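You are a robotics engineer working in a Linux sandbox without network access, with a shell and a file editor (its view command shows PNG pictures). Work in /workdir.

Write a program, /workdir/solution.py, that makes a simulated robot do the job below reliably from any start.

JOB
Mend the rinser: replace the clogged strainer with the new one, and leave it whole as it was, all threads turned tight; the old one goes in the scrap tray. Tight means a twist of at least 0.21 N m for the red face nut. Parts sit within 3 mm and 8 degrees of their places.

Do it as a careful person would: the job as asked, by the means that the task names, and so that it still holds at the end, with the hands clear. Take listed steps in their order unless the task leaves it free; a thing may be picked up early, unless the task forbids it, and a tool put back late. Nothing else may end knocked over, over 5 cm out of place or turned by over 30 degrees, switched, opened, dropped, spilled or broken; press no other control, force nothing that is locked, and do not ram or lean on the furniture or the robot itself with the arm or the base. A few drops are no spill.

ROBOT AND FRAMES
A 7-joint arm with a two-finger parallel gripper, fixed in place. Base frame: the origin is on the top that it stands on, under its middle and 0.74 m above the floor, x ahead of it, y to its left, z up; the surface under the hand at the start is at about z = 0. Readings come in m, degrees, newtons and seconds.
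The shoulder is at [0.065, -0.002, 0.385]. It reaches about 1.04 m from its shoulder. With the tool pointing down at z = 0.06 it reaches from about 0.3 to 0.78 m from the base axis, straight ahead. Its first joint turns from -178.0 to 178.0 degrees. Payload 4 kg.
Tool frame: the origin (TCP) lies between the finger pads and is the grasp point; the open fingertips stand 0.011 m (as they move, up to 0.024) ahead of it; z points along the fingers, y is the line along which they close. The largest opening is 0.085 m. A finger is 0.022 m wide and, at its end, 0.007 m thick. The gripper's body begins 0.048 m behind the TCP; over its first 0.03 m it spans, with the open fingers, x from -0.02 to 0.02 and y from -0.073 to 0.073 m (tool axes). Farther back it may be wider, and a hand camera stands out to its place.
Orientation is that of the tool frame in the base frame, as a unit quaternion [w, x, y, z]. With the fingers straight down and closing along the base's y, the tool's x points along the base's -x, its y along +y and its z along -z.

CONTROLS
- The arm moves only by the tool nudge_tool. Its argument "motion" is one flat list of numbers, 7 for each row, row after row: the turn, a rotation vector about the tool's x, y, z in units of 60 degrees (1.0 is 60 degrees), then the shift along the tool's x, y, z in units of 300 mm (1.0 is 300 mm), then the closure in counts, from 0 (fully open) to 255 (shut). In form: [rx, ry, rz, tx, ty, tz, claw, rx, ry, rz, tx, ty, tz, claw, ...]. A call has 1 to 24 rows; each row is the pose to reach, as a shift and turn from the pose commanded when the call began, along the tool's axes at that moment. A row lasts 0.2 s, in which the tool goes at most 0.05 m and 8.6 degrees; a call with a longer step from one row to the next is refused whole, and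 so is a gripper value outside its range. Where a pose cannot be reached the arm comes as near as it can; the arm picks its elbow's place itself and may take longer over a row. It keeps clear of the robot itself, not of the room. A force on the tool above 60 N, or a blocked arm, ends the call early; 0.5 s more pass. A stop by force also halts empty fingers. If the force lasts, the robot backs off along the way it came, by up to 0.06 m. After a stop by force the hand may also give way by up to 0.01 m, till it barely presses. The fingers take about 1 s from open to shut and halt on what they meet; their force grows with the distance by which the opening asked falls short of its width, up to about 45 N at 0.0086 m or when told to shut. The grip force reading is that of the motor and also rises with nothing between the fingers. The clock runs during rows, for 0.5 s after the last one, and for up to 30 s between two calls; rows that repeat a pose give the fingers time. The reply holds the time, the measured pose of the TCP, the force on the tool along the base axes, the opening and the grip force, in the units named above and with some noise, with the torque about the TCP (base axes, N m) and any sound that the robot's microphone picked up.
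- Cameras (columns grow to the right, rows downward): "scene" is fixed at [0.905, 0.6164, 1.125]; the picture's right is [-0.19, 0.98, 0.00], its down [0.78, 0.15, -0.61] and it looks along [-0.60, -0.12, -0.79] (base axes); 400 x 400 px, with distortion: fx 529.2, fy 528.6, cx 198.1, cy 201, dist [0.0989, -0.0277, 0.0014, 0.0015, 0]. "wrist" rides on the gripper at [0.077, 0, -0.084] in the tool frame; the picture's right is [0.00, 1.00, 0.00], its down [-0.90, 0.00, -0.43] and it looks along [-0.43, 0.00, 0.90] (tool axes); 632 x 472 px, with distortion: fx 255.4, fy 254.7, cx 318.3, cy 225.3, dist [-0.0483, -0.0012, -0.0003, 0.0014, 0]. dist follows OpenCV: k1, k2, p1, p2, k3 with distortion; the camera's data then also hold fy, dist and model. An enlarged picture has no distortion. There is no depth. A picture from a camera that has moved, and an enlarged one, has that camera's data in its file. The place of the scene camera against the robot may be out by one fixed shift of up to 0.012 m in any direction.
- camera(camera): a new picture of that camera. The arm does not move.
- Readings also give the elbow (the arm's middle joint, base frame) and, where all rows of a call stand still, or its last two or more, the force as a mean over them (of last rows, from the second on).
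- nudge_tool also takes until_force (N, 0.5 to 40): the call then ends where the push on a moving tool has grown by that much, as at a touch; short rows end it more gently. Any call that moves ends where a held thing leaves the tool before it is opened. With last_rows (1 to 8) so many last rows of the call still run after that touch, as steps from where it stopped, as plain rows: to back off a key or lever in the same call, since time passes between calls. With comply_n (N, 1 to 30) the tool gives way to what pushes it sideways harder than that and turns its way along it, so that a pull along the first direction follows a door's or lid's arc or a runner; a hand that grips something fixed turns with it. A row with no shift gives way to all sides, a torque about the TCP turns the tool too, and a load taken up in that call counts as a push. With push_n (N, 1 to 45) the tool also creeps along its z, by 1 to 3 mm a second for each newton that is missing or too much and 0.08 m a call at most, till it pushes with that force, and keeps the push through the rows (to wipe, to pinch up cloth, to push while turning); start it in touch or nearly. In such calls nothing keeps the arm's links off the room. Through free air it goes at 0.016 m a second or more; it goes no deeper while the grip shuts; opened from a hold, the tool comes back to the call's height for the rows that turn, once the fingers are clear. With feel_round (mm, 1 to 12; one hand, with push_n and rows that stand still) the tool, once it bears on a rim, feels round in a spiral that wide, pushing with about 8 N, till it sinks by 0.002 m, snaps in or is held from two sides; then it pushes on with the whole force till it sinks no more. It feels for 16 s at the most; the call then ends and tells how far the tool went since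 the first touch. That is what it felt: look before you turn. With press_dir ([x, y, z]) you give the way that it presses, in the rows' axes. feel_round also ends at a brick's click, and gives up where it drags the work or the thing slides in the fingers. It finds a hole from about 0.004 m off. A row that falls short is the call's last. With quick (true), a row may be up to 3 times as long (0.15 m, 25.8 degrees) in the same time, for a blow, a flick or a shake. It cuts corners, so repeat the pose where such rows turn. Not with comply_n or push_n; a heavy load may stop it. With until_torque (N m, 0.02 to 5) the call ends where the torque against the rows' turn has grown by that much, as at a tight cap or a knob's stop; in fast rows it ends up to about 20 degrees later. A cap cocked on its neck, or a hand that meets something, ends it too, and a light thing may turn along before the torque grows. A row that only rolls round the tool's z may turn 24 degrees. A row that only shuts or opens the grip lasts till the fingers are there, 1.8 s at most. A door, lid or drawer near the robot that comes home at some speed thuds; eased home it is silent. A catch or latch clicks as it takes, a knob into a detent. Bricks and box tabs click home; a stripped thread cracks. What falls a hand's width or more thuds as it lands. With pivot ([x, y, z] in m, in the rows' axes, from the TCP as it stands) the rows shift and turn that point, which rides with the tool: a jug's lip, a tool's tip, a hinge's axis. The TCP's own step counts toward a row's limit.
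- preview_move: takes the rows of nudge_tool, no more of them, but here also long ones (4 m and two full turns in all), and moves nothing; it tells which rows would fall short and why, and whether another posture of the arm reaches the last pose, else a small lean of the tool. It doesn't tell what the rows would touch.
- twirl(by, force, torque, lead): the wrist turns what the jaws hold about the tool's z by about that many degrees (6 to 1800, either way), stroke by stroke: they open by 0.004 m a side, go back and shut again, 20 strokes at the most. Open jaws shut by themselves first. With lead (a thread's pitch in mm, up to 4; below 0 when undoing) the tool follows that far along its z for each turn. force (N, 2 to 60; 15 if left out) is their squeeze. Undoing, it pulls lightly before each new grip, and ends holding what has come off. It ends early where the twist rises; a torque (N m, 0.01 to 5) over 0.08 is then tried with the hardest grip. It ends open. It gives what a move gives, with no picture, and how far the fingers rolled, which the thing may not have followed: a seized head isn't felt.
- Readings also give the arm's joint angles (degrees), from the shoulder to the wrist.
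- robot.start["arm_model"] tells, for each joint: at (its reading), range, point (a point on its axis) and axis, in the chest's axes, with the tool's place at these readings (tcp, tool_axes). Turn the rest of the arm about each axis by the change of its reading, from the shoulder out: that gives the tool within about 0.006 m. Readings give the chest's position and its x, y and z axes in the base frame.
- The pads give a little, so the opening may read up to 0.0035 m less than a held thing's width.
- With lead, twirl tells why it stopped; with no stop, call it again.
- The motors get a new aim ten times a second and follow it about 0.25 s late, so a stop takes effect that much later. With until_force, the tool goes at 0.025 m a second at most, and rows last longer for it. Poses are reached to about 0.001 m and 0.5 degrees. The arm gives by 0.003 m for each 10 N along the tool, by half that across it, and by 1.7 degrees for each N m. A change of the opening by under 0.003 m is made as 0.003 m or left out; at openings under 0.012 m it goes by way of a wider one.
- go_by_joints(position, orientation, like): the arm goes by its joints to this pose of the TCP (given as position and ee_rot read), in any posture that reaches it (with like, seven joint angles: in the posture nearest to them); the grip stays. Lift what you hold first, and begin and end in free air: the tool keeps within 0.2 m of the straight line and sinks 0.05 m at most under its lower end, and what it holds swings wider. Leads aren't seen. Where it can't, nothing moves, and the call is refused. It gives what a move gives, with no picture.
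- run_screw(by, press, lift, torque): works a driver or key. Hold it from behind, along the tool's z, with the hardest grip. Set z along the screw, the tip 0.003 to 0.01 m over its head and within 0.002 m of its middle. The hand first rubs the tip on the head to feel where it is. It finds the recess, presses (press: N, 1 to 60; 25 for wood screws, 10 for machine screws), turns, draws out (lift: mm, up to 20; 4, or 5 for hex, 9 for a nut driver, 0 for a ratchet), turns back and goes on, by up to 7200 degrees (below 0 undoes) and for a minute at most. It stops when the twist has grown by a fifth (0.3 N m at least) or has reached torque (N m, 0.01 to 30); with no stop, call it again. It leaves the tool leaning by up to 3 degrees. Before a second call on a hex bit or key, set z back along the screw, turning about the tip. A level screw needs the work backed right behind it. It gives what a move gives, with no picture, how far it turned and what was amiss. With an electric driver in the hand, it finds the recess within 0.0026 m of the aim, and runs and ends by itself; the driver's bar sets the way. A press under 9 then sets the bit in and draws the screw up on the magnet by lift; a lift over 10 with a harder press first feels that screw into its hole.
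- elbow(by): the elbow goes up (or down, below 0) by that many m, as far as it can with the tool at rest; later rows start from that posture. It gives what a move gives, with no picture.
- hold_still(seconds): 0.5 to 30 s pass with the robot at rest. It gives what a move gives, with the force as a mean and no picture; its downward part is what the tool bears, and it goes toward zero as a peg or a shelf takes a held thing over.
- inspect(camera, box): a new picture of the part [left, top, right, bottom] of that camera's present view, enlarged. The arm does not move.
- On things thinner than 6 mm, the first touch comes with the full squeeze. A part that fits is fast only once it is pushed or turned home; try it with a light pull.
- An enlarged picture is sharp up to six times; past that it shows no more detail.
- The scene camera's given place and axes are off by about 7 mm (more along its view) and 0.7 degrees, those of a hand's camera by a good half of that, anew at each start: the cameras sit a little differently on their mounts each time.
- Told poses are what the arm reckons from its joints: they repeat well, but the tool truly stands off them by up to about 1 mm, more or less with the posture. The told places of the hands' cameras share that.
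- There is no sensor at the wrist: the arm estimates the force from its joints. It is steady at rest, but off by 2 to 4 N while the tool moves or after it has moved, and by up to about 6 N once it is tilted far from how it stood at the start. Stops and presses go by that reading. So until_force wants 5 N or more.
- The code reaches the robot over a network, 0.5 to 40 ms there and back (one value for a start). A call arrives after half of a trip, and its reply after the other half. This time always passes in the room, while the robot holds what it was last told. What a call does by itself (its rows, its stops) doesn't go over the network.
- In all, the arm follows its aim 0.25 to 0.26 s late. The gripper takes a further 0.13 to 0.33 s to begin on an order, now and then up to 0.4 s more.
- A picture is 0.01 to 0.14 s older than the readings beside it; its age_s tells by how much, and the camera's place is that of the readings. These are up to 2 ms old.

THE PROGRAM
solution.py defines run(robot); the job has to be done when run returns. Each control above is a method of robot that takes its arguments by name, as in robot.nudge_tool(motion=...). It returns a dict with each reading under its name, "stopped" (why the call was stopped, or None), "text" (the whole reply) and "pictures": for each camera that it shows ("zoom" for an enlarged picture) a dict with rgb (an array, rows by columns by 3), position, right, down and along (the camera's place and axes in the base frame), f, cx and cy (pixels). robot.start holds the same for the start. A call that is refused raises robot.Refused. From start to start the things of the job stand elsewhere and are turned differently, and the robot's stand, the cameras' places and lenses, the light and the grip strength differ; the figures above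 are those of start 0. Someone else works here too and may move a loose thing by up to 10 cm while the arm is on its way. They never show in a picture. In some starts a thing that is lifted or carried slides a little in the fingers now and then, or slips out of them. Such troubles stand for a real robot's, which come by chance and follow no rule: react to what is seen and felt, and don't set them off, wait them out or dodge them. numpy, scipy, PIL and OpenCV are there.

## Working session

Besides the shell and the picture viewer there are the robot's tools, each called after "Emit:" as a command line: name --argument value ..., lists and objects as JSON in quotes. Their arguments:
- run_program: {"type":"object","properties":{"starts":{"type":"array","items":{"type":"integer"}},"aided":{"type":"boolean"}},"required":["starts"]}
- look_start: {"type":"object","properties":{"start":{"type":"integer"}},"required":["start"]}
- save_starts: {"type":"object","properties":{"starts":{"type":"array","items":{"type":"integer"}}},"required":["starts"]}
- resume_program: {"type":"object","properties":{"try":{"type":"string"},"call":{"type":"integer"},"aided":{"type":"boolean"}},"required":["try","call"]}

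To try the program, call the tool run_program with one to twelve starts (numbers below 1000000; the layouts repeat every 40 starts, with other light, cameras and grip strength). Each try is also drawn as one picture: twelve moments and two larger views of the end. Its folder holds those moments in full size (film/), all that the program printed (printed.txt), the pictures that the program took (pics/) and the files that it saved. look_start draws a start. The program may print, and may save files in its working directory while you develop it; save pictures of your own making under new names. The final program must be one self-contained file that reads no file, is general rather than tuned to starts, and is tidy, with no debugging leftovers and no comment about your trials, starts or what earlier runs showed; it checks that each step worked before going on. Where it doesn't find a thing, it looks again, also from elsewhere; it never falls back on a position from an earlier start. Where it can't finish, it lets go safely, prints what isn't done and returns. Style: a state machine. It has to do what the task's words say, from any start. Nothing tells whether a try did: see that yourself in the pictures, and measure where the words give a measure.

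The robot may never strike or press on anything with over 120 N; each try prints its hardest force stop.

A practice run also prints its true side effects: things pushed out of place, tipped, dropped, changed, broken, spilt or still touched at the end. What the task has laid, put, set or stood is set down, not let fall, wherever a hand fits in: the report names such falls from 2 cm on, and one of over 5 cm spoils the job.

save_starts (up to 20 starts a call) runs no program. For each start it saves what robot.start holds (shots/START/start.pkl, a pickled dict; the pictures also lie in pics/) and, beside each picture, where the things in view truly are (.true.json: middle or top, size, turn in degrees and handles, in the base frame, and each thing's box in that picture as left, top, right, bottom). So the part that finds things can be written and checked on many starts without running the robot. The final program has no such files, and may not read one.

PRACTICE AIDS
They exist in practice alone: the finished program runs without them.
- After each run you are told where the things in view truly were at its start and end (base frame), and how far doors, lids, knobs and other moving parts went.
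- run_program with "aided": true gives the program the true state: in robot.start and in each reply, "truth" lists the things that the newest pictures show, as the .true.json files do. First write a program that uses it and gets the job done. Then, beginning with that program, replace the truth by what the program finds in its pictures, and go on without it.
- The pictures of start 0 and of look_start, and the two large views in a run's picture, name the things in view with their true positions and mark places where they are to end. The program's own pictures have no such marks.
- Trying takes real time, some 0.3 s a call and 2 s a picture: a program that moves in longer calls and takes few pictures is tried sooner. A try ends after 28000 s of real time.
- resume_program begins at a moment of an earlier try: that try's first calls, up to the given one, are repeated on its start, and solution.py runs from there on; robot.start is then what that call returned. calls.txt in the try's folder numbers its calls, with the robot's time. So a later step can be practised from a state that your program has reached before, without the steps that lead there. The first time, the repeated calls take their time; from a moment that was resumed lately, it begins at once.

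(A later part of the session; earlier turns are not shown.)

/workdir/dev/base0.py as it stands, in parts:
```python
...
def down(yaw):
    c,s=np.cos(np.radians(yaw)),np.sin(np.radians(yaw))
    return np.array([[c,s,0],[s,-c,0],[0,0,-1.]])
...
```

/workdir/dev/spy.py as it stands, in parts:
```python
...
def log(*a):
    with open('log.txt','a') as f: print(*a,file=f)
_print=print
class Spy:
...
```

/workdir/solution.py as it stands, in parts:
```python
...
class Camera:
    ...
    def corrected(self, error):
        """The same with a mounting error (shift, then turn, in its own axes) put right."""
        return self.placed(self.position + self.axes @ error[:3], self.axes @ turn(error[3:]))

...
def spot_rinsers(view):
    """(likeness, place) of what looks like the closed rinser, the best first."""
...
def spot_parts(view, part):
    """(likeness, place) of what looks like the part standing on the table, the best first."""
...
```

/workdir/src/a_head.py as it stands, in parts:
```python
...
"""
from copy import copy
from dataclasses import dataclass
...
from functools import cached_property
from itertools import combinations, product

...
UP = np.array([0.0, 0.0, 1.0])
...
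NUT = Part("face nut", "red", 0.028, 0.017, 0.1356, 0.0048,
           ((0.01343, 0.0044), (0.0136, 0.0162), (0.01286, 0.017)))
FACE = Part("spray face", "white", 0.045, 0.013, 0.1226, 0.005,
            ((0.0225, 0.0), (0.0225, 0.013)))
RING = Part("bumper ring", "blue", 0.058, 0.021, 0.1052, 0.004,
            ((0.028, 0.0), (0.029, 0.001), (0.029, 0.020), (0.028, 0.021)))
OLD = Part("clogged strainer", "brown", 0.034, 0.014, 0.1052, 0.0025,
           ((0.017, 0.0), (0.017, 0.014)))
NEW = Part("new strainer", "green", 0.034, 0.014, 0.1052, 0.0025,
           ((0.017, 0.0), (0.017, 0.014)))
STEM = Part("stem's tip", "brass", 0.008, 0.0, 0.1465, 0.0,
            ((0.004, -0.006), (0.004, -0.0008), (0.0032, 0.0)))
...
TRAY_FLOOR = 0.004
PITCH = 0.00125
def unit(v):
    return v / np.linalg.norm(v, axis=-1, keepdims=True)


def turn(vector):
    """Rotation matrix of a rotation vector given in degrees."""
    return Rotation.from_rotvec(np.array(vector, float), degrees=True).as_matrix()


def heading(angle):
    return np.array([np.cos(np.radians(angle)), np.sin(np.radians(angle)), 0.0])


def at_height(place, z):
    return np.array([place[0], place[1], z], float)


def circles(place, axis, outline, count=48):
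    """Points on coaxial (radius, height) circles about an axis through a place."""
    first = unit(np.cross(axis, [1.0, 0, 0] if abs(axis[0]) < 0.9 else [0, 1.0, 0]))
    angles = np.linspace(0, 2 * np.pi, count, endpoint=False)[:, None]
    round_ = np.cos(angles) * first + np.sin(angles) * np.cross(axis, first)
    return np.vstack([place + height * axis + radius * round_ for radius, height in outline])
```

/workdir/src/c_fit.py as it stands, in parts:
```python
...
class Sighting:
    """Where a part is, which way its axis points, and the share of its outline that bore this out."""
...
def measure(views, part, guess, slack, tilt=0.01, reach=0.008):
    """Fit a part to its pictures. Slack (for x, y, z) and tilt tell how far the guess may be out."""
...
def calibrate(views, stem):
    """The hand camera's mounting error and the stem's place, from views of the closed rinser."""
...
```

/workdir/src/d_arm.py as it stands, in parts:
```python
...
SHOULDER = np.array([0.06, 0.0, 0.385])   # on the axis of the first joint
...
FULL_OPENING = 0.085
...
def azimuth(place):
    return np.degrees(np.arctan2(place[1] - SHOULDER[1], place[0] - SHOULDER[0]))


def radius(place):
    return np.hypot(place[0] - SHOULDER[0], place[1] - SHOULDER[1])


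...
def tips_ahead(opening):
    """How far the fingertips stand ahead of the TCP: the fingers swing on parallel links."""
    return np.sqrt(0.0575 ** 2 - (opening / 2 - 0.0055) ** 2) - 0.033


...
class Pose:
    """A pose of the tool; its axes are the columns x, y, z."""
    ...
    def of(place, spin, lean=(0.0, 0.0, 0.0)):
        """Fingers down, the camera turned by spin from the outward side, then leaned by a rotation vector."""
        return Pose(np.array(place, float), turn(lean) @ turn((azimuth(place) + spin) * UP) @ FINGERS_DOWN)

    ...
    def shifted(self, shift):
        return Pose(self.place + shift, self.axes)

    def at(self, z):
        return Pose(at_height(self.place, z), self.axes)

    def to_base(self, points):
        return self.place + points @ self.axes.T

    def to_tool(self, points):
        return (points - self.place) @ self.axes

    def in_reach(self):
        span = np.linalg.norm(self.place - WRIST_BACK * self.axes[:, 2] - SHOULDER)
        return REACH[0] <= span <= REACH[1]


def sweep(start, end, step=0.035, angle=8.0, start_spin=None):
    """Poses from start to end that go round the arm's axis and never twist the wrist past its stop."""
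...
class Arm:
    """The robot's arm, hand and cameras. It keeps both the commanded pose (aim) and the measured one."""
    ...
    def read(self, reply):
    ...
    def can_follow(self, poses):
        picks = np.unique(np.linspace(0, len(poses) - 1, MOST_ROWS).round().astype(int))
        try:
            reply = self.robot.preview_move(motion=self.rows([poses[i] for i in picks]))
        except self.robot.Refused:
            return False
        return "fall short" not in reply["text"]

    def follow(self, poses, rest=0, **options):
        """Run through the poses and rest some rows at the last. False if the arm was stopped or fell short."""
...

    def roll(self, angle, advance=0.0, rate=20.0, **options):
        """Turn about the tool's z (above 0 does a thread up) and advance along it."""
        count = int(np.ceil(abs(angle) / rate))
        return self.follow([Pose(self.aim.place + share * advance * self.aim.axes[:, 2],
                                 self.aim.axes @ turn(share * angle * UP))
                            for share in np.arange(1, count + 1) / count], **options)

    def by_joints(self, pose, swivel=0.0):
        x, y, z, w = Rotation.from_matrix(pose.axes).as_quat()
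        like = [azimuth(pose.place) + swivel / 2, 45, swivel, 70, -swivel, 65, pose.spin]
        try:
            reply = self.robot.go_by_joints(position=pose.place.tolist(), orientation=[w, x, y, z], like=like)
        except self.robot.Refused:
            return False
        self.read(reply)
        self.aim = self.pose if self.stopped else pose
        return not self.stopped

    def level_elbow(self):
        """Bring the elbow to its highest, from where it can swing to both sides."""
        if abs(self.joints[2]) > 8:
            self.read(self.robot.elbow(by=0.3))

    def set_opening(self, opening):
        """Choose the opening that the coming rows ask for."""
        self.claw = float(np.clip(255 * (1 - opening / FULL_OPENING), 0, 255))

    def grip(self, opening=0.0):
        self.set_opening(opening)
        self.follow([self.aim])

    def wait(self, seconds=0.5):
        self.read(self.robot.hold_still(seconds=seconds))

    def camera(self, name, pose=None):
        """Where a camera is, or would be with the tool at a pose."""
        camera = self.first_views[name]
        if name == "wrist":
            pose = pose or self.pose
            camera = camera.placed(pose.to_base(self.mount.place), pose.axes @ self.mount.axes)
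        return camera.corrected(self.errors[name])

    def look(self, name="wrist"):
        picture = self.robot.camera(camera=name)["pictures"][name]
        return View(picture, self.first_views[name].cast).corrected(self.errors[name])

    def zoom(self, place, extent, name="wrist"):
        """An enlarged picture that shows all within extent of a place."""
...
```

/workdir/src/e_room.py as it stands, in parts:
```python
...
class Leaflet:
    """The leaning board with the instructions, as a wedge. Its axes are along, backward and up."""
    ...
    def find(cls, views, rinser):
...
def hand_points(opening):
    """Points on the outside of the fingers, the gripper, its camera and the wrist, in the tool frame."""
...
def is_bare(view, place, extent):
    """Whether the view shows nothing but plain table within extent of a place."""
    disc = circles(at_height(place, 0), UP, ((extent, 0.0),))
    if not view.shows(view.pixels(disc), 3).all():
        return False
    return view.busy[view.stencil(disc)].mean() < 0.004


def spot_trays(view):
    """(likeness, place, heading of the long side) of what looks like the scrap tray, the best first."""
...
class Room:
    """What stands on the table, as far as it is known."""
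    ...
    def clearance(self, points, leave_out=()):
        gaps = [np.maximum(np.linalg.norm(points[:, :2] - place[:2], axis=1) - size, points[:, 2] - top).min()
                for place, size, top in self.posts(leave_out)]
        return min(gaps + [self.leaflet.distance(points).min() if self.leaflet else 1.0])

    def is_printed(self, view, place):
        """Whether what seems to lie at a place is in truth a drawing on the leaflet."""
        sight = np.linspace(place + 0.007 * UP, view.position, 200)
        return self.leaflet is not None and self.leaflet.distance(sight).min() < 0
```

View /workdir/view/m.png

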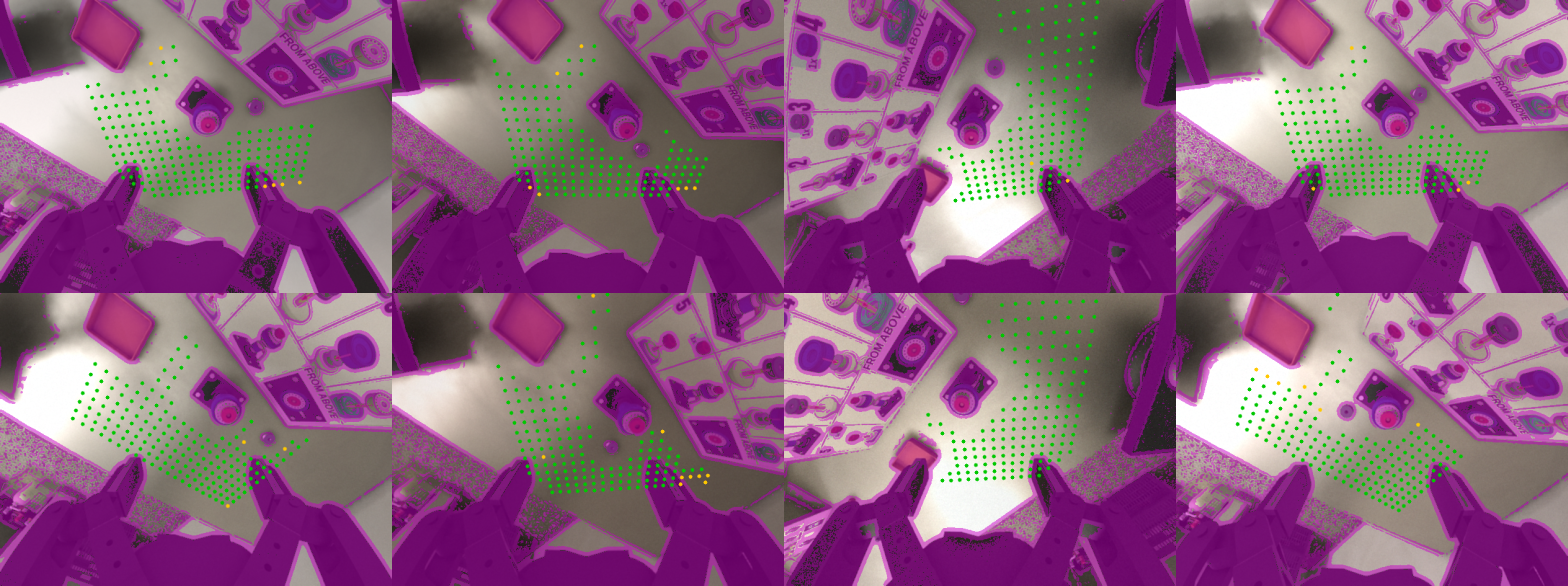

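```bash
cd /workdir && python3 - <<'E'
p='/workdir/src/d_arm.py'; s=open(p).read()
a=s.index('    def roll(self'); b=s.index('    def by_joints')
s=s[:a]+'''    def roll(self, angle, advance=0.0, rate=20.0, pivot=None, **options):
        """Turn about the upright through the TCP or a pivot (above 0 does a thread up) and advance downward."""
        pivot = self.aim.place if pivot is None else pivot
        count = int(np.ceil(abs(angle) / rate))
        turns = [(share, turn(-share * angle * UP)) for share in np.arange(1, count + 1) / count]
        return self.follow([Pose(pivot + by @ (self.aim.place - pivot) - share * advance * UP, by @ self.aim.axes)
                            for share, by in turns], **options)

    def take_up_slack(self, point=np.zeros(3)):
        """Count from where a point of the tool truly is, so that the next move makes up for the joints' friction."""
        self.aim = self.aim.shifted(self.pose.to_base(point) - self.aim.to_base(point))

'''+s[b:]
a=s.index('    def level_elbow'); b=s.index('    def set_opening')
s=s[:a]+s[b:]
s=s.replace('''    def to_base(self, points):''','''    def above(self, height):
        return self.shifted(height * UP)

    def to_base(self, points):''',1)
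open(p,'w').write(s)
E
cat > src/f_hand.py <<'E'


# ---------------------------------------------------------------- the hand's skills

CARRY = 0.2     # height of the TCP at which a held part passes over the rinser
SPINS = range(-135, 136, 15)


class Setback(Exception):
    """A step didn't work out."""


class Lost(Setback):
    """The held part has left the fingers."""


def grip_pose(part, place, spin, lean=0.0):
    """The pose that takes an upright part by its sides. It leans about the line along which the fingers close."""
    pose = Pose.of(place, spin)
    pose = Pose(pose.place, turn(lean * pose.axes[:, 1]) @ pose.axes)
    tips = place + (part.tips + 0.011 * abs(np.sin(np.radians(lean)))) * UP
    aside = (place[2] + 0.7 * part.height - tips[2]) * pose.axes[:, 2] / pose.axes[2, 2]
    return Pose(tips - at_height(aside, 0) - tips_ahead(part.width) * pose.axes[:, 2], pose.axes)


class Hand:
    """Moves through the room, takes parts and sets them down."""

    def __init__(self, arm, room):
        self.arm, self.room = arm, room
        self.part = None    # what it holds
        self.hold = None    # and how, as a sighting in the tool frame

    def in_base(self, hold):
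        return Sighting(self.arm.pose.to_base(hold.place), self.arm.pose.axes @ hold.axis)

    def in_tool(self, seen):
        return Sighting(self.arm.pose.to_tool(seen.place), seen.axis @ self.arm.pose.axes, seen.quality)

    def pose_for(self, place, spin, hold=None):
        """The pose in which the held part stands upright at a place."""
        hold = hold or self.hold
        axes = Pose.of(place, spin).axes
        axes = Rotation.align_vectors(UP, axes @ hold.axis)[0].as_matrix() @ axes
        return Pose(place - axes @ hold.place, axes)

    def check_grip(self):
        if self.part and ("left" in (self.arm.stopped or "") or self.arm.opening < 0.35 * self.part.width):
            raise Lost(f"the {self.part.name} slipped out")

    def move(self, pose, **options):
        done = self.arm.move(pose, **options)
        self.check_grip()
        if not done:
            raise Setback(f"the arm didn't get through: {self.arm.stopped or 'out of reach'}")

    def feel_to(self, pose, force, near=0.0, step=0.005):
        """Move gently until something resists, and tell how far the pose is still off."""
        for _ in range(6):
            before = self.arm.pose.place
            done = self.arm.move(pose, step, until_force=force)
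            self.check_grip()
            left = np.linalg.norm(self.arm.pose.place - pose.place)
            if done or left < near or np.linalg.norm(self.arm.pose.place - before) < 0.002:
                return 0.0 if done else left
        return left

    def route(self, goal):
        """A way to a pose at carrying height or above that keeps clear of the leaflet."""
        arm = self.arm
        points = hand_points(arm.opening)
        for height in (CARRY, 0.25, 0.3):
            stops = [arm.aim] + [pose.at(max(pose.place[2], height)) for pose in (arm.aim, goal)] + [goal]
            spins = (arm.spin, arm.spin, None)
            legs = [sweep(a, b, start_spin=spin) for a, b, spin in zip(stops, stops[1:], spins)]
            if min(self.room.clearance(pose.to_base(points)) for pose in legs[1]) > 0.012:
                break
        return legs[0] + legs[1] + legs[2]

    def approach(self, poses):
        """Go to above the first of the poses that the arm can get down to, and return that pose."""
        arm = self.arm
        hovers = [pose.at(max(pose.place[2], CARRY)) for pose in poses[:16]]
        for pose, hover in zip(poses, hovers):
            way = self.route(hover)
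            if arm.can_follow(way + sweep(hover, pose)):
                done = arm.follow(way, rest=1)
                self.check_grip()
                if done:
                    arm.take_up_slack()
                    return pose
        self.rise()
        for (pose, hover), swivel in product(zip(poses[:4], hovers), (0, -40, 40)):
            done = arm.by_joints(hover.at(max(hover.place[2], 0.26)), swivel)
            self.check_grip()
            if done and arm.can_follow(sweep(arm.aim, pose)):
                self.move(hover, rest=1)
                return pose
        raise Setback("no way there for the arm")

    def rise(self):
        if self.arm.aim.place[2] < CARRY - 0.005:
            self.move(self.arm.aim.at(CARRY))

    def best_first(self, poses, opening, leave_out=()):
        """Those of the poses in reach, sorted by the room around the hand, its lean and the turn to get there."""
        points = hand_points(opening)

        def cost(pose):
            heights = np.arange(0, max(CARRY - pose.place[2], 0.001), 0.015)
            gap = self.room.clearance(np.vstack([pose.above(h).to_base(points) for h in heights]), leave_out)
            return (-min(gap, 0.02) - 0.1 * min(gap, 0.04) + 0.0004 * np.linalg.norm(pose.lean)
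                    + 0.00001 * (abs(pose.spin - self.arm.spin) + abs(pose.spin)))

        return sorted((pose for pose in poses if pose.in_reach() and pose.at(CARRY).in_reach()), key=cost)

    def sight(self, part, guess, slack, tilt=0.01, reach=0.008):
        """Measure a part in an enlarged picture of where it should be."""
        view = self.arm.zoom(guess.place + part.height / 2 * guess.axis, 0.65 * part.width + reach)
        return measure([view], part, guess, slack, tilt, reach)

    def open_for(self, part):
        self.arm.set_opening(part.width + 0.018)

    def close_on(self, part, seen):
        """Shut the fingers and check that the part is between them."""
        self.arm.grip()
        if abs(self.arm.opening - part.width + 0.0007) > 0.003:
            self.arm.grip(part.width + 0.018)
            raise Setback(f"the fingers didn't meet the {part.name}")
        hold = self.in_tool(seen)
        self.part, self.hold = part, Sighting(hold.place * [1, 0, 1], hold.axis)
        self.room.loose.pop(part, None)

    def check_hold(self):
        """See how the part lies in the fingers by now."""
        guess = self.in_base(self.hold)
        view = self.arm.zoom(guess.place + self.part.height / 2 * guess.axis, 0.65 * self.part.width + 0.008)
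        seen = measure([view], self.part, guess, 0.002, 3)
        if seen.quality < 0.7:
            tries = [measure([view], self.part, Sighting(guess.place + shift, turn(tip) @ guess.axis), 0.004, 10, 0.012)
                     for shift in (np.zeros(3), -0.008 * UP)
                     for tip in np.outer((-25, 0, 25), self.arm.pose.axes[:, 1])]
            seen = max(tries + [seen], key=lambda item: item.quality)
        self.arm.wait()
        self.check_grip()
        if seen.quality > 0.45:
            self.hold = self.in_tool(seen)
        return view

    def let_go(self):
        part, self.part = self.part, None
        self.arm.grip(part.width + 0.014)

    def set_down(self, place, spin):
        """Lower the held part until it stands at the place, and let go of it."""
        part = self.part
        self.move(self.pose_for(place + 0.035 * UP, spin))
        self.arm.take_up_slack()
        self.check_hold()
        self.move(self.pose_for(place + 0.018 * UP, spin))
        left = self.feel_to(self.pose_for(place - 0.006 * UP, spin), 5, near=0.009, step=0.002)
        if left > 0.013:
            self.rise()
            raise Setback(f"something is in the way of the {part.name}")
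        self.let_go()
        self.room.loose[part] = Sighting(at_height(self.in_base(self.hold).place, place[2]), UP)
        self.move(self.arm.aim.above(0.04))
E
cat > src/g_job.py <<'E'


# ---------------------------------------------------------------- the job

class State(Enum):
    FIND_RINSER = auto()
    SURVEY = auto()
    UNSCREW = auto()
    LIFT_OFF = auto()
    PARK = auto()
    DISCARD = auto()
    SEARCH = auto()
    PICK_UP = auto()
    PUT_ON = auto()
    SCREW_ON = auto()
    CHECK = auto()
    GIVE_UP = auto()
    DONE = auto()


@dataclass(frozen=True)
class Step:
    """One part's way: the state that gets it into the hand, and the state that gets it to its place."""
    part: Part
    take: State
    place: State
    words: str


PLAN = (Step(NUT, State.UNSCREW, State.PARK, "take the face nut off"),
        Step(RING, State.LIFT_OFF, State.PARK, "take off the bumper ring with the spray face"),
        Step(OLD, State.LIFT_OFF, State.DISCARD, "put the clogged strainer in the scrap tray"),
        Step(NEW, State.PICK_UP, State.PUT_ON, "fit the new strainer"),
        Step(RING, State.PICK_UP, State.PUT_ON, "fit the bumper ring with the spray face"),
        Step(NUT, State.PICK_UP, State.PUT_ON, "screw the face nut on tight"))
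STROKE = 240            # of the wrist, between two grips on the nut
THREAD = 0.0078         # how far the nut travels on the stem
TIGHT = 0.3             # N m; the least twist that counts, with a margin for the reading
MOST_VISITS = 10        # to one state within one step


class Job:
    """The state machine. Each state is a method that returns the next state."""

    def __init__(self, robot):
        self.arm = Arm(robot)
        self.room = Room(None)
        self.hand = Hand(self.arm, self.room)
        self.steps = list(PLAN)
        self.visits = Counter()

    @property
    def part(self):
        return self.steps[0].part

    def run(self):
        state = State.FIND_RINSER
        while state is not State.DONE:
            self.visits[state] += 1
            if self.visits[state] > MOST_VISITS:
                state = State.GIVE_UP
            trace(state.name, self.steps[0].part.name if self.steps else "")
            try:
                state = getattr(self, state.name.lower())()
            except Lost as trouble:
                print(f"{trouble}; looking for it")
                self.hand.part = None
                state = State.SEARCH
            except (Setback, self.arm.robot.Refused) as trouble:
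                print(f"{state.name.lower()}: {trouble}")

    def next_step(self):
        self.steps.pop(0)
        self.visits.clear()
        return self.steps[0].take if self.steps else State.CHECK

    def on_stem(self, height):
        return at_height(self.room.rinser, height)

    def lookout(self, place, spin, back=0.0, height=0.25):
        """A pose over a place, drawn back toward the arm, and further if that is needed to reach it."""
        span = np.clip(radius(place) - back, 0.36, 0.685 - max(height - 0.25, 0) / 2)
        return Pose.of(at_height(SHOULDER + span * heading(azimuth(place)), height), spin)

    def views_around(self, place):
        """Pictures of the table round a place, from ever more sides."""
        yield self.arm.look()
        yield self.arm.look("scene")
        for height, turned, spin in ((0.3, 0, 0), (0.3, 0, 120), (0.3, 0, -120), (0.33, 25, 60), (0.33, -25, -60),
                                     (0.36, 0, 150), (0.36, 50, 0), (0.36, -50, 0)):
            over = SHOULDER + turn(turned * UP) @ (place - SHOULDER)
            pose = self.lookout(over, spin, 0.03, height)
            if abs(azimuth(over)) < 95 and self.arm.can_follow(self.hand.route(pose)):
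                self.hand.approach([pose])
                yield self.arm.look()

    def find_rinser(self):
        """Spot the rinser, and make sure of it from above."""
        views = chain(self.arm.first_views.values(), self.views_around(np.array([0.5, 0.0, 0.0])))
        for view in views:
            for likeness, place in spot_rinsers(view)[:1]:
                if likeness > 0.1 and 0.25 < radius(place) < 0.8:
                    self.room.rinser = place
                    self.hand.approach([self.lookout(place, np.copysign(100, self.arm.spin), 0.03, 0.33)])
                    self.room.views = [self.arm.look()]
                    for likeness, self.room.rinser in spot_rinsers(self.room.views[0])[:1]:
                        if likeness > 0.1 and np.linalg.norm(self.room.rinser - place) < 0.1:
                            self.arm.errors["scene"][:3] = (self.room.rinser - place) @ self.arm.camera("scene").axes \
                                if view is self.arm.first_views["scene"] else 0
                            return State.SURVEY
        print("the rinser isn't to be seen")
        return State.GIVE_UP

    def survey(self):
        """Look from three sides: set the hand camera right by the rinser, and map what stands around."""
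        arm, room = self.arm, self.room
        side, zooms = np.copysign(120, arm.spin), []
        for spin, back, height in ((side, 0.06, 0.25), (side, 0.01, 0.2), (0, 0.01, 0.2), (0, 0.06, 0.25),
                                   (-side, 0.06, 0.25), (-side, 0.01, 0.2)):
            self.hand.approach([self.lookout(room.rinser, spin, back, height)])
            room.views.append(arm.look())
            zooms.append(arm.zoom(self.on_stem(FACE.seat + 0.01), 0.036))
        result = calibrate(zooms, room.rinser)
        if result is None:
            return State.FIND_RINSER
        arm.errors["wrist"], room.rinser = result
        room.views = [view.corrected(arm.errors["wrist"]) for view in room.views]
        room.leaflet = Leaflet.find(room.views, room.rinser)
        for view in room.views:
            self.note_tray(view)
        self.note_part(NEW, room.views)
        trace("survey", arm.errors["wrist"], room.rinser, room.tray, room.loose, room.leaflet)
        return self.steps[0].take

    def note_tray(self, view):
        trays = [place for likeness, place, _ in spot_trays(view)
                 if likeness > 0.8 and np.linalg.norm(place - self.room.rinser) < 0.55]
        if trays:
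            self.room.tray = trays[0]
        return bool(trays)

    def note_part(self, part, views):
        found = [(likeness, place) for view in views for likeness, place in spot_parts(view, part)
                 if likeness > 0.45 and np.linalg.norm(place - self.room.rinser) < 0.55
                 and not self.room.is_printed(view, place)]
        if found:
            self.room.loose[part] = Sighting(max(found, key=lambda item: item[0])[1], UP)
        return bool(found)

    def grip_on_stem(self, part, height, spin):
        """Come down on a part that sits on the stem, and take hold of it."""
        seen = Sighting(self.on_stem(height), UP)
        pose = grip_pose(part, seen.place, spin)
        self.hand.open_for(part)
        if np.linalg.norm(self.arm.aim.place - pose.place) > 0.01:
            self.hand.approach([pose])
            if self.hand.feel_to(pose, 10, near=0.001) > 0.002:
                self.hand.rise()
                raise Setback(f"something is in the way over the {part.name}")
            self.arm.take_up_slack()
            self.hand.move(pose)
        else:
            self.arm.set_opening(part.width + 0.01)
            self.arm.roll(self.arm.spin - spin, self.arm.aim.place[2] - pose.place[2])
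            self.arm.take_up_slack()
            self.hand.move(pose)
        self.hand.close_on(part, seen)

    def nut_is_fast(self):
        """Try the held nut with a light pull; a free nut stays lifted."""
        rest = self.arm.aim
        if self.hand.feel_to(rest.above(0.012), 7, step=0.002) < 0.004:
            return False
        self.arm.move(self.arm.aim.above(-0.0015))
        return True

    def unscrew(self):
        risen = 0.0
        for _ in range(14):
            self.grip_on_stem(NUT, NUT.seat + min(risen, THREAD), -STROKE / 2)
            self.arm.roll(-STROKE, -PITCH * STROKE / 360)
            self.hand.check_grip()
            risen += PITCH * STROKE / 360
            if risen > THREAD and not self.nut_is_fast():
                self.hand.rise()
                return self.steps[0].place
            self.hand.part = None
            self.arm.grip(NUT.width + 0.01)
        raise Setback("the nut doesn't come off")

    def lift_off(self):
        part = self.part
        self.grip_on_stem(part, part.seat, 0)
        if self.hand.feel_to(self.arm.aim.above(STEM.seat + 0.006 - part.seat), 15) > 0.002:
            self.hand.let_go()
            self.hand.rise()
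            raise Setback(f"the {part.name} sticks on the stem")
        self.hand.rise()
        return self.steps[0].place

    def bare_spots(self):
        """Places on the table with room for a part and the hand, the nearest to the rinser first."""
        room = self.room
        for span, angle in product((0.13, 0.16, 0.19, 0.22, 0.26), sorted(range(-180, 180, 15), key=abs)):
            place = room.rinser + span * heading(azimuth(room.rinser) + 180 + angle)
            if (0.37 < radius(place) < 0.68 and abs(azimuth(place)) < 85
                    and room.clearance(circles(place, UP, ((0.0, 0.01), (0.04, 0.01), (0.075, 0.01)), 24),
                                       ["rinser"]) > 0.01
                    and sum(is_bare(view, place, 0.055) and not room.is_printed(view, place)
                            for view in room.views) >= 2):
                yield place

    def park(self):
        """Set the held part down on a bare piece of the table."""
        hand = self.hand
        for place in islice(self.bare_spots(), self.visits[State.PARK] - 1, None):
            poses = hand.best_first([hand.pose_for(place, spin) for spin in SPINS], self.part.width + 0.014)
            if poses:
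                pose = hand.approach(poses)
                if is_bare(self.arm.look(), place, 0.03):
                    hand.set_down(place, pose.spin)
                    return self.next_step() if self.steps[0].place is State.PARK else State.PICK_UP
        raise Setback("no bare place on the table")

    def discard(self):
        """Set the clogged strainer down in the scrap tray."""
        hand, room = self.hand, self.room
        if room.tray is None and not any(self.note_tray(view) for view in self.views_around(room.rinser)):
            raise Setback("the scrap tray isn't to be seen")
        place = at_height(room.tray, TRAY_FLOOR)
        poses = [hand.pose_for(place, spin) for spin in SPINS]
        pose = hand.approach(hand.best_first(poses, OLD.width + 0.014, ["tray"]))
        room.tray = None
        if not self.note_tray(self.arm.look()) or np.linalg.norm(room.tray - place) > 0.025:
            return State.DISCARD
        hand.set_down(at_height(room.tray, TRAY_FLOOR), pose.spin)
        return self.next_step()

    def search(self):
        """Find the part of this step, wherever it has got to."""
        self.arm.grip(FULL_OPENING)
        self.hand.rise()
        self.room.loose.pop(self.part, None)
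        if any(self.note_part(self.part, [view]) for view in self.views_around(self.room.rinser)):
            return State.PICK_UP
        raise Setback(f"the {self.part.name} isn't to be seen")

    def pick_up(self):
        """Take the part from the table, with a look from high up and one from close by."""
        arm, hand, room, part = self.arm, self.hand, self.room, self.part
        if part not in room.loose:
            return State.SEARCH
        place = room.loose[part].place
        leans = {grip_pose(part, place, spin, lean): (spin, lean)
                 for spin, lean in product(SPINS, (0, 10, -10, 20, -20, 28, -28))}
        hand.open_for(part)
        spin, lean = leans[hand.approach(hand.best_first(leans, part.width + 0.018, [part]))]
        if not self.note_part(part, [arm.look()]):
            return State.SEARCH
        seen = room.loose[part]
        if np.linalg.norm(seen.place[:2] - place[:2]) > 0.012:
            return State.PICK_UP
        for height in (0.04, 0.0):
            seen = hand.sight(part, Sighting(at_height(seen.place, 0), UP), np.array([0.005, 0.005, 0.001]))
            trace("seen", seen)
            if seen.quality < 0.5:
                return State.SEARCH
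            arm.take_up_slack()
            if hand.feel_to(grip_pose(part, seen.place, spin, lean).above(height), 10, near=0.001) > 0.002:
                hand.rise()
                raise Setback(f"something is in the way over the {part.name}")
        hand.close_on(part, seen)
        hand.rise()
        return self.steps[0].place

    def find_tip(self, spin):
        """Measure the stem's tip from close by, with the held part drawn aside."""
        pose = self.hand.pose_for(self.on_stem(STEM.seat + 0.012), spin)
        pose = pose.shifted(-0.045 * unit(at_height(pose.axes[:, 0], 0)))
        self.hand.approach([pose])
        self.hand.move(pose, rest=1)
        tip = self.hand.sight(STEM, Sighting(self.on_stem(STEM.seat), UP), np.array([0.002, 0.002, 0.0003]),
                              reach=0.004)
        trace("tip", tip, tip.place - self.on_stem(STEM.seat))
        return tip.place if tip.quality > 0.5 else self.on_stem(STEM.seat)

    def key(self, view):
        """How the hole that has to meet the stem lies in the hand. With the ring it is that of the face on it."""
        hand = self.hand
        if hand.part is not RING:
            return hand.hold
        ring = hand.in_base(hand.hold)
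        face = measure([view], FACE, Sighting(ring.place + (FACE.seat - RING.seat) * ring.axis, ring.axis),
                       0.002, 3, 0.004)
        trace("face", face, face.place - ring.place)
        return hand.in_tool(face)

    def put_on(self):
        """Thread the held part onto the stem and lower it until it rests."""
        arm, hand, part = self.arm, self.hand, self.part
        spin = STROKE / 2 if part is NUT else 0
        tip = self.find_tip(spin)
        key = self.key(hand.check_hold())
        trace("hold", hand.hold)
        hand.move(hand.pose_for(tip + 0.012 * UP, spin))
        for gap in (0.007, 0.004, 0.0015):
            arm.take_up_slack(key.place)
            hand.move(hand.pose_for(tip + gap * UP, spin, key), step=0.004)
            trace("aim", (hand.in_base(key).place - tip) * 1000)
            if gap == 0.007:
                key = self.key(hand.check_hold())
                trace("hold", hand.hold)
        arm.take_up_slack(key.place)
        rest = NUT.seat + THREAD if part is NUT else part.seat
        if part is RING:
            hand.feel_to(hand.pose_for(tip - 0.007 * UP, spin, key), 6, step=0.002)
        for attempt in range(3):
            hand.feel_to(hand.pose_for(at_height(tip, rest - 0.005), spin), 6, near=0.0065, step=0.002)
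            trace("depth", hand.in_base(hand.hold).place - at_height(tip, rest))
            if hand.in_base(hand.hold).place[2] < rest + 0.0016:
                break
            arm.follow([arm.aim], rest=2, push_n=10, feel_round=3, press_dir=(-UP @ arm.aim.axes).tolist())
            tip = at_height(hand.in_base(hand.hold).place, tip[2])
        else:
            hand.rise()
            raise Setback(f"the {part.name} doesn't go onto the stem")
        if part is NUT:
            return State.SCREW_ON
        hand.let_go()
        trace("rests", hand.sight(FACE if part is RING else part, Sighting(self.on_stem(FACE.seat if part is RING else part.seat), UP), 0.002, 2, 0.004))
        hand.rise()
        return self.next_step()

    def twist_holds(self):
        """Turn the nut on by a little, slowly, and tell whether it stays hard to turn."""
        twists = []
        for _ in range(4):
            self.arm.roll(5, rate=2)
            twists.append(self.arm.twist)
        self.hand.part = None
        self.arm.grip(NUT.width + 0.01)
        trace("twists", twists, self.arm.twist)
        return np.mean(twists[1:]) - self.arm.twist > 0.21

    def screw_on(self):
        arm, hand = self.arm, self.hand
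        advance = PITCH * STROKE / 360
        arm.roll(STROKE, advance, 8, hand.in_base(hand.hold).place, until_torque=0.5)
        height = NUT.seat + THREAD - advance
        for stroke in range(16):
            hand.part = None
            arm.grip(NUT.width + 0.01)
            self.grip_on_stem(NUT, height, STROKE / 2)
            done = arm.roll(STROKE, min(advance, height - NUT.seat), until_torque=0.4)
            height = max(height - PITCH * (STROKE / 2 - arm.spin) / 360, NUT.seat)
            if not done and self.twist_holds():
                hand.rise()
                return self.next_step()
            if done and stroke == 0 and not self.nut_is_fast():
                hand.rise()
                return State.PUT_ON
        raise Setback("the nut doesn't get tight")

    def check(self):
        self.arm.set_opening(FULL_OPENING)
        self.hand.approach([self.lookout(self.room.rinser, 0, 0.03)])
        nut = self.hand.sight(NUT, Sighting(self.on_stem(NUT.seat), UP), np.array([0.0005, 0.0005, 0.003]))
        trace("nut", nut)
        print("the rinser is mended")
        return State.DONE

    def give_up(self):
        print("not done: " + "; ".join(step.words for step in self.steps))
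        return State.DONE
E
cat > dev/run_dev.py <<'E'


def trace(*a): log('   >',*[str(x).replace('\n',' ').replace('array','')[:330] for x in a])
def print(*a): log('   !',*a); _print(*a)
def run(robot):
    Job(Spy(robot)).run()
E
sed -i 's/^from copy import copy/from collections import Counter\nfrom copy import copy/; s/import combinations, product/import chain, combinations, islice, product/' src/a_head.py
cat > build.sh <<'E'
#!/bin/bash
cd /workdir; cat src/[a-y]_*.py dev/spy.py dev/run_dev.py > solution.py; python3 -m pyflakes solution.py 2>/dev/null | head; python3 -m py_compile solution.py
E
chmod +x build.sh; ./build.sh; cd tools; python3 -c "
from lib import *
for lean in (0,20,-20):
    p=grip_pose(NEW,np.array([.8,0,0]),0,lean); print(p.place,p.axes[:,2],p.spin,p.lean,p.in_reach(), p.to_tool(np.array([.8,0,.0098])), p.to_base(hand_points(.034))[:,2].min())
"
```

```text
[0.8    0.     0.0258] [ 0.  0. -1.] 0.0 [ 0. -0.  0.] False [0.    0.    0.016] 0.0024999999999999988
[0.7933 0.     0.0282] [ 0.342   0.     -0.9397] 0.0 [  0. -20.   0.] True [0.     0.     0.0196] 0.0025000000000000022
[0.8067 0.     0.0282] [-0.342   0.     -0.9397] 0.0 [ 0. 20. -0.] False [-0.      0.      0.0196] 0.0025000000000000022
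```

Emit:
run_program --starts '[0,18,2,5]' --aided true

```text
start 0: the program crashed; ended at 0 s after 0 calls; force stops 0; side effects: none; picture: runs/015_start0/film.png
truly, at the start (base frame, m): new strainer middle [0.27, 0.727, 0.007], turned 36.0 degrees; blue bumper ring middle [0.254, 0.594, 0.116], turned 45.0 degrees; white spray face middle [0.254, 0.594, 0.129], turned 45.0 degrees; red face nut middle [0.254, 0.594, 0.144], turned 45.0 degrees; scrap tray top [0.064, 0.389, 0.004], turned 45.0 degrees; scrap tray middle [0.064, 0.389, 0.013], turned 45.0 degrees
truly, at the end (base frame, m): new strainer middle [0.27, 0.727, 0.007], turned 36.0 degrees; blue bumper ring middle [0.254, 0.594, 0.116], turned 45.0 degrees; white spray face middle [0.254, 0.594, 0.129], turned 45.0 degrees; red face nut middle [0.254, 0.594, 0.144], turned 45.0 degrees; scrap tray top [0.064, 0.389, 0.004], turned 45.0 degrees; scrap tray middle [0.064, 0.389, 0.013], turned 45.0 degrees
Traceback (most recent call last):
  File "solution.py", line 1240, in run
    Job(Spy(robot)).run()
    ~~~~~~~~~~~~~~~~~~~^^
  File "solution.py", line 889, in run
    trace(state.name, self.steps[0].part.name if self.steps else "")
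    ~~~~~^^^^^^^^^^^^^^^^^^^^^^^^^^^^^^^^^^^^^^^^^^^^^^^^^^^^^^^^^^^
  File "solution.py", line 1237, in trace
    def trace(*a): log('   >',*[str(x).replace('\n',' ').replace('array','')[:330] for x in a])
                   ~~~^^^^^^^^^^^^^^^^^^^^^^^^^^^^^^^^^^^^^^^^^^^^^^^^^^^^^^^^^^^^^^^^^^^^^^^^^
  File "solution.py", line 1208, in log
    with open('log.txt','a') as f: print(*a,file=f)
                                   ~~~~~^^^^^^^^^^^
TypeError: print() got an unexpected keyword argument 'file'

start 18: the program crashed; ended at 0 s after 0 calls; force stops 0; side effects: none; picture: runs/015_start18/film.png
truly, at the start (base frame, m): new strainer middle [0.844, 0.284, 0.007], turned 73.0 degrees; blue bumper ring middle [0.65, 0.29, 0.116], turned 0.0 degrees; white spray face middle [0.65, 0.29, 0.129], turned 0.0 degrees; red face nut middle [0.65, 0.29, 0.144], turned 0.0 degrees; scrap tray top [0.37, 0.28, 0.004], turned 0.0 degrees; scrap tray middle [0.37, 0.28, 0.013], turned 0.0 degrees
truly, at the end (base frame, m): new strainer middle [0.844, 0.284, 0.007], turned 73.0 degrees; blue bumper ring middle [0.65, 0.29, 0.116], turned 0.0 degrees; white spray face middle [0.65, 0.29, 0.129], turned 0.0 degrees; red face nut middle [0.65, 0.29, 0.144], turned 0.0 degrees; scrap tray top [0.37, 0.28, 0.004], turned 0.0 degrees; scrap tray middle [0.37, 0.28, 0.013], turned 0.0 degrees
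Traceback (most recent call last):
  File "solution.py", line 1240, in run
    Job(Spy(robot)).run()
    ~~~~~~~~~~~~~~~~~~~^^
  File "solution.py", line 889, in run
    trace(state.name, self.steps[0].part.name if self.steps else "")
    ~~~~~^^^^^^^^^^^^^^^^^^^^^^^^^^^^^^^^^^^^^^^^^^^^^^^^^^^^^^^^^^^
  File "solution.py", line 1237, in trace
    def trace(*a): log('   >',*[str(x).replace('\n',' ').replace('array','')[:330] for x in a])
                   ~~~^^^^^^^^^^^^^^^^^^^^^^^^^^^^^^^^^^^^^^^^^^^^^^^^^^^^^^^^^^^^^^^^^^^^^^^^^
  File "solution.py", line 1208, in log
    with open('log.txt','a') as f: print(*a,file=f)
                                   ~~~~~^^^^^^^^^^^
TypeError: print() got an unexpected keyword argument 'file'

start 2: the program crashed; ended at 0 s after 0 calls; force stops 0; side effects: none; picture: runs/015_start2/film.png
truly, at the start (base frame, m): new strainer middle [0.007, -0.457, 0.007], turned -23.0 degrees; blue bumper ring middle [0.113, -0.523, 0.116], turned 135.0 degrees; white spray face middle [0.113, -0.523, 0.129], turned 135.0 degrees; red face nut middle [0.113, -0.523, 0.144], turned 135.0 degrees; scrap tray top [0.318, -0.714, 0.004], turned 135.0 degrees
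truly, at the end (base frame, m): new strainer middle [0.007, -0.457, 0.007], turned -23.0 degrees; blue bumper ring middle [0.113, -0.523, 0.116], turned 135.0 degrees; white spray face middle [0.113, -0.523, 0.129], turned 135.0 degrees; red face nut middle [0.113, -0.523, 0.144], turned 135.0 degrees; scrap tray top [0.318, -0.714, 0.004], turned 135.0 degrees
Traceback (most recent call last):
  File "solution.py", line 1240, in run
    Job(Spy(robot)).run()
    ~~~~~~~~~~~~~~~~~~~^^
  File "solution.py", line 889, in run
    trace(state.name, self.steps[0].part.name if self.steps else "")
    ~~~~~^^^^^^^^^^^^^^^^^^^^^^^^^^^^^^^^^^^^^^^^^^^^^^^^^^^^^^^^^^^
  File "solution.py", line 1237, in trace
    def trace(*a): log('   >',*[str(x).replace('\n',' ').replace('array','')[:330] for x in a])
                   ~~~^^^^^^^^^^^^^^^^^^^^^^^^^^^^^^^^^^^^^^^^^^^^^^^^^^^^^^^^^^^^^^^^^^^^^^^^^
  File "solution.py", line 1208, in log
    with open('log.txt','a') as f: print(*a,file=f)
                                   ~~~~~^^^^^^^^^^^
TypeError: print() got an unexpected keyword argument 'file'

start 5: the program crashed; ended at 0 s after 0 calls; force stops 0; side effects: none; picture: runs/015_start5/film.png
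truly, at the start (base frame, m): new strainer middle [0.183, 0.705, 0.007], turned 158.0 degrees; blue bumper ring middle [0.219, 0.629, 0.116], turned 45.0 degrees; white spray face middle [0.219, 0.629, 0.129], turned 45.0 degrees; red face nut middle [0.219, 0.629, 0.144], turned 45.0 degrees; scrap tray top [0.028, 0.424, 0.004], turned 45.0 degrees; scrap tray middle [0.028, 0.424, 0.013], turned 45.0 degrees; leaflet middle [0.077, 0.797, 0.133], turned 47.0 degrees
truly, at the end (base frame, m): new strainer middle [0.183, 0.705, 0.007], turned 158.0 degrees; blue bumper ring middle [0.219, 0.629, 0.116], turned 45.0 degrees; white spray face middle [0.219, 0.629, 0.129], turned 45.0 degrees; red face nut middle [0.219, 0.629, 0.144], turned 45.0 degrees; scrap tray top [0.028, 0.424, 0.004], turned 45.0 degrees; scrap tray middle [0.028, 0.424, 0.013], turned 45.0 degrees; leaflet middle [0.077, 0.797, 0.133], turned 47.0 degrees
Traceback (most recent call last):
  File "solution.py", line 1240, in run
    Job(Spy(robot)).run()
    ~~~~~~~~~~~~~~~~~~~^^
  File "solution.py", line 889, in run
    trace(state.name, self.steps[0].part.name if self.steps else "")
    ~~~~~^^^^^^^^^^^^^^^^^^^^^^^^^^^^^^^^^^^^^^^^^^^^^^^^^^^^^^^^^^^
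  File "solution.py", line 1237, in trace
    def trace(*a): log('   >',*[str(x).replace('\n',' ').replace('array','')[:330] for x in a])
                   ~~~^^^^^^^^^^^^^^^^^^^^^^^^^^^^^^^^^^^^^^^^^^^^^^^^^^^^^^^^^^^^^^^^^^^^^^^^^
  File "solution.py", line 1208, in log
    with open('log.txt','a') as f: print(*a,file=f)
                                   ~~~~~^^^^^^^^^^^
TypeError: print() got an unexpected keyword argument 'file'
```

```bash
cd /workdir && sed -i "s/as f: print(\*a,file=f)/as f: _print(*a,file=f)/; s/^_print=print/import builtins; _print=builtins.print/" dev/spy.py && ./build.sh
```

```text
(no output)
```

Emit:
run_program --starts '[0]' --aided true

```text
start 0: the program ran to its end; ended at 592 s after 456 calls; force stops 0; side effects: none; picture: runs/016_start0/film.png
truly, at the start (base frame, m): new strainer middle [0.27, 0.727, 0.007], turned 36.0 degrees; blue bumper ring middle [0.254, 0.594, 0.116], turned 45.0 degrees; white spray face middle [0.254, 0.594, 0.129], turned 45.0 degrees; red face nut middle [0.254, 0.594, 0.144], turned 45.0 degrees; scrap tray top [0.064, 0.389, 0.004], turned 45.0 degrees; scrap tray middle [0.064, 0.389, 0.013], turned 45.0 degrees
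truly, at the end (base frame, m): new strainer middle [0.255, 0.594, 0.112], turned 25.0 degrees; blue bumper ring middle [0.14, 0.535, 0.011], turned 160.0 degrees; white spray face middle [0.14, 0.535, 0.025], turned 160.0 degrees; red face nut middle [0.214, 0.47, 0.009], turned -55.0 degrees; clogged strainer middle [0.061, 0.388, 0.011], turned 63.0 degrees; scrap tray top [0.064, 0.389, 0.004], turned 45.0 degrees
search: the bumper ring isn't to be seen
search: the bumper ring isn't to be seen
search: the bumper ring isn't to be seen
search: the bumper ring isn't to be seen
search: the bumper ring isn't to be seen
search: the bumper ring isn't to be seen
search: the bumper ring isn't to be seen
search: the bumper ring isn't to be seen
search: the bumper ring isn't to be seen
search: the bumper ring isn't to be seen
not done: fit the bumper ring with the spray face; screw the face nut on tight
```

```bash
cd /workdir; cat > tools/show.sh <<'E'
#!/bin/bash
# show.sh RUN FROM TO : compact log between line numbers
sed -n "${2:-1},${3:-9999}p" /workdir/runs/$1/log.txt | grep -v ' preview every' | sed -E "s/ pic([0-9]+) (camera|inspect) (wrist|scene).*/ \2/; s/'until_force': /uf/; s/'until_torque': /ut/; s/Sighting|place=|axis=|quality=//g; s/ +/ /g; s/ ln=\[[-0. ]*[0-4]?[ -0.]*[0-4]? ?\]//; s/ gf=[0-9]+//; s/ j7=[-0-9]+//" | cut -c1-${4:-170}
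E
chmod +x tools/show.sh; grep -n '   > [A-Z]' runs/016_start0/log.txt | head -14 | tr '\n' ';'; echo; grep '   >' runs/016_start0/log.txt | head -32 | sed -E 's/Sighting|place=|axis=|quality=//g; s/ +/ /g' | cut -c1-170
```

```text
1:   > FIND_RINSER face nut;5:   > SURVEY face nut;31:   > UNSCREW face nut;85:   > PARK face nut;96:   > LIFT_OFF bumper ring;104:   > PARK bumper ring;115:   > LIFT_OFF clogged strainer;123:   > DISCARD clogged strainer;134:   > PICK_UP new strainer;147:   > PUT_ON new strainer;176:   > PICK_UP bumper ring;180:   > SEARCH bumper ring;212:   > SEARCH bumper ring;244:   > SEARCH bumper ring;
 > FIND_RINSER face nut
 > SURVEY face nut
 > survey [ 0.0042 0.0006 -0.0078 -0.0915 0.0806 0.1095] [0.254 0.5937 0. ] [0.0638 0.3891 0. ] {Part(name='new strainer', colour='green', width=0.034, height=0.014, seat
 > UNSCREW face nut
 > PARK face nut
 > LIFT_OFF bumper ring
 > PARK bumper ring
 > LIFT_OFF clogged strainer
 > DISCARD clogged strainer
 > PICK_UP new strainer
 > seen (([ 0.2694, 0.726 , -0.0026]), ([0., 0., 1.]), np.float64(1.0))
 > seen (([ 0.2697, 0.7256, -0.0027]), ([0., 0., 1.]), np.float64(1.0))
 > PUT_ON new strainer
 > tip (([0.2536, 0.5935, 0.1465]), ([0., 0., 1.]), np.float64(1.0)) [-0.0004 -0.0002 0. ]
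 > hold (([-0.0023, -0.0003, 0.0274]), ([ 0.148 , -0.0169, -0.9888]), np.float64(0.9305555555555556))
 > aim [0.7035 0.6882 7.2108]
 > hold (([-0.0027, -0.0006, 0.0275]), ([ 0.1545, -0.0131, -0.9879]), np.float64(0.8611111111111112))
 > aim [-0.3797 -0.6931 3.4956]
 > aim [0.5431 0.4192 1.4977]
 > depth [0. 0.0004 0.0394]
 > depth [-0.0007 -0.0006 -0.0024]
 > rests (([0.2538, 0.5931, 0.1038]), ([0.0143, 0.0023, 0.9999]), np.float64(0.7638888888888888))
 > PICK_UP bumper ring
 > SEARCH bumper ring
 > SEARCH bumper ring
 > SEARCH bumper ring
 > SEARCH bumper ring
 > SEARCH bumper ring
 > SEARCH bumper ring
 > SEARCH bumper ring
 > SEARCH bumper ring
 > SEARCH bumper ring
```

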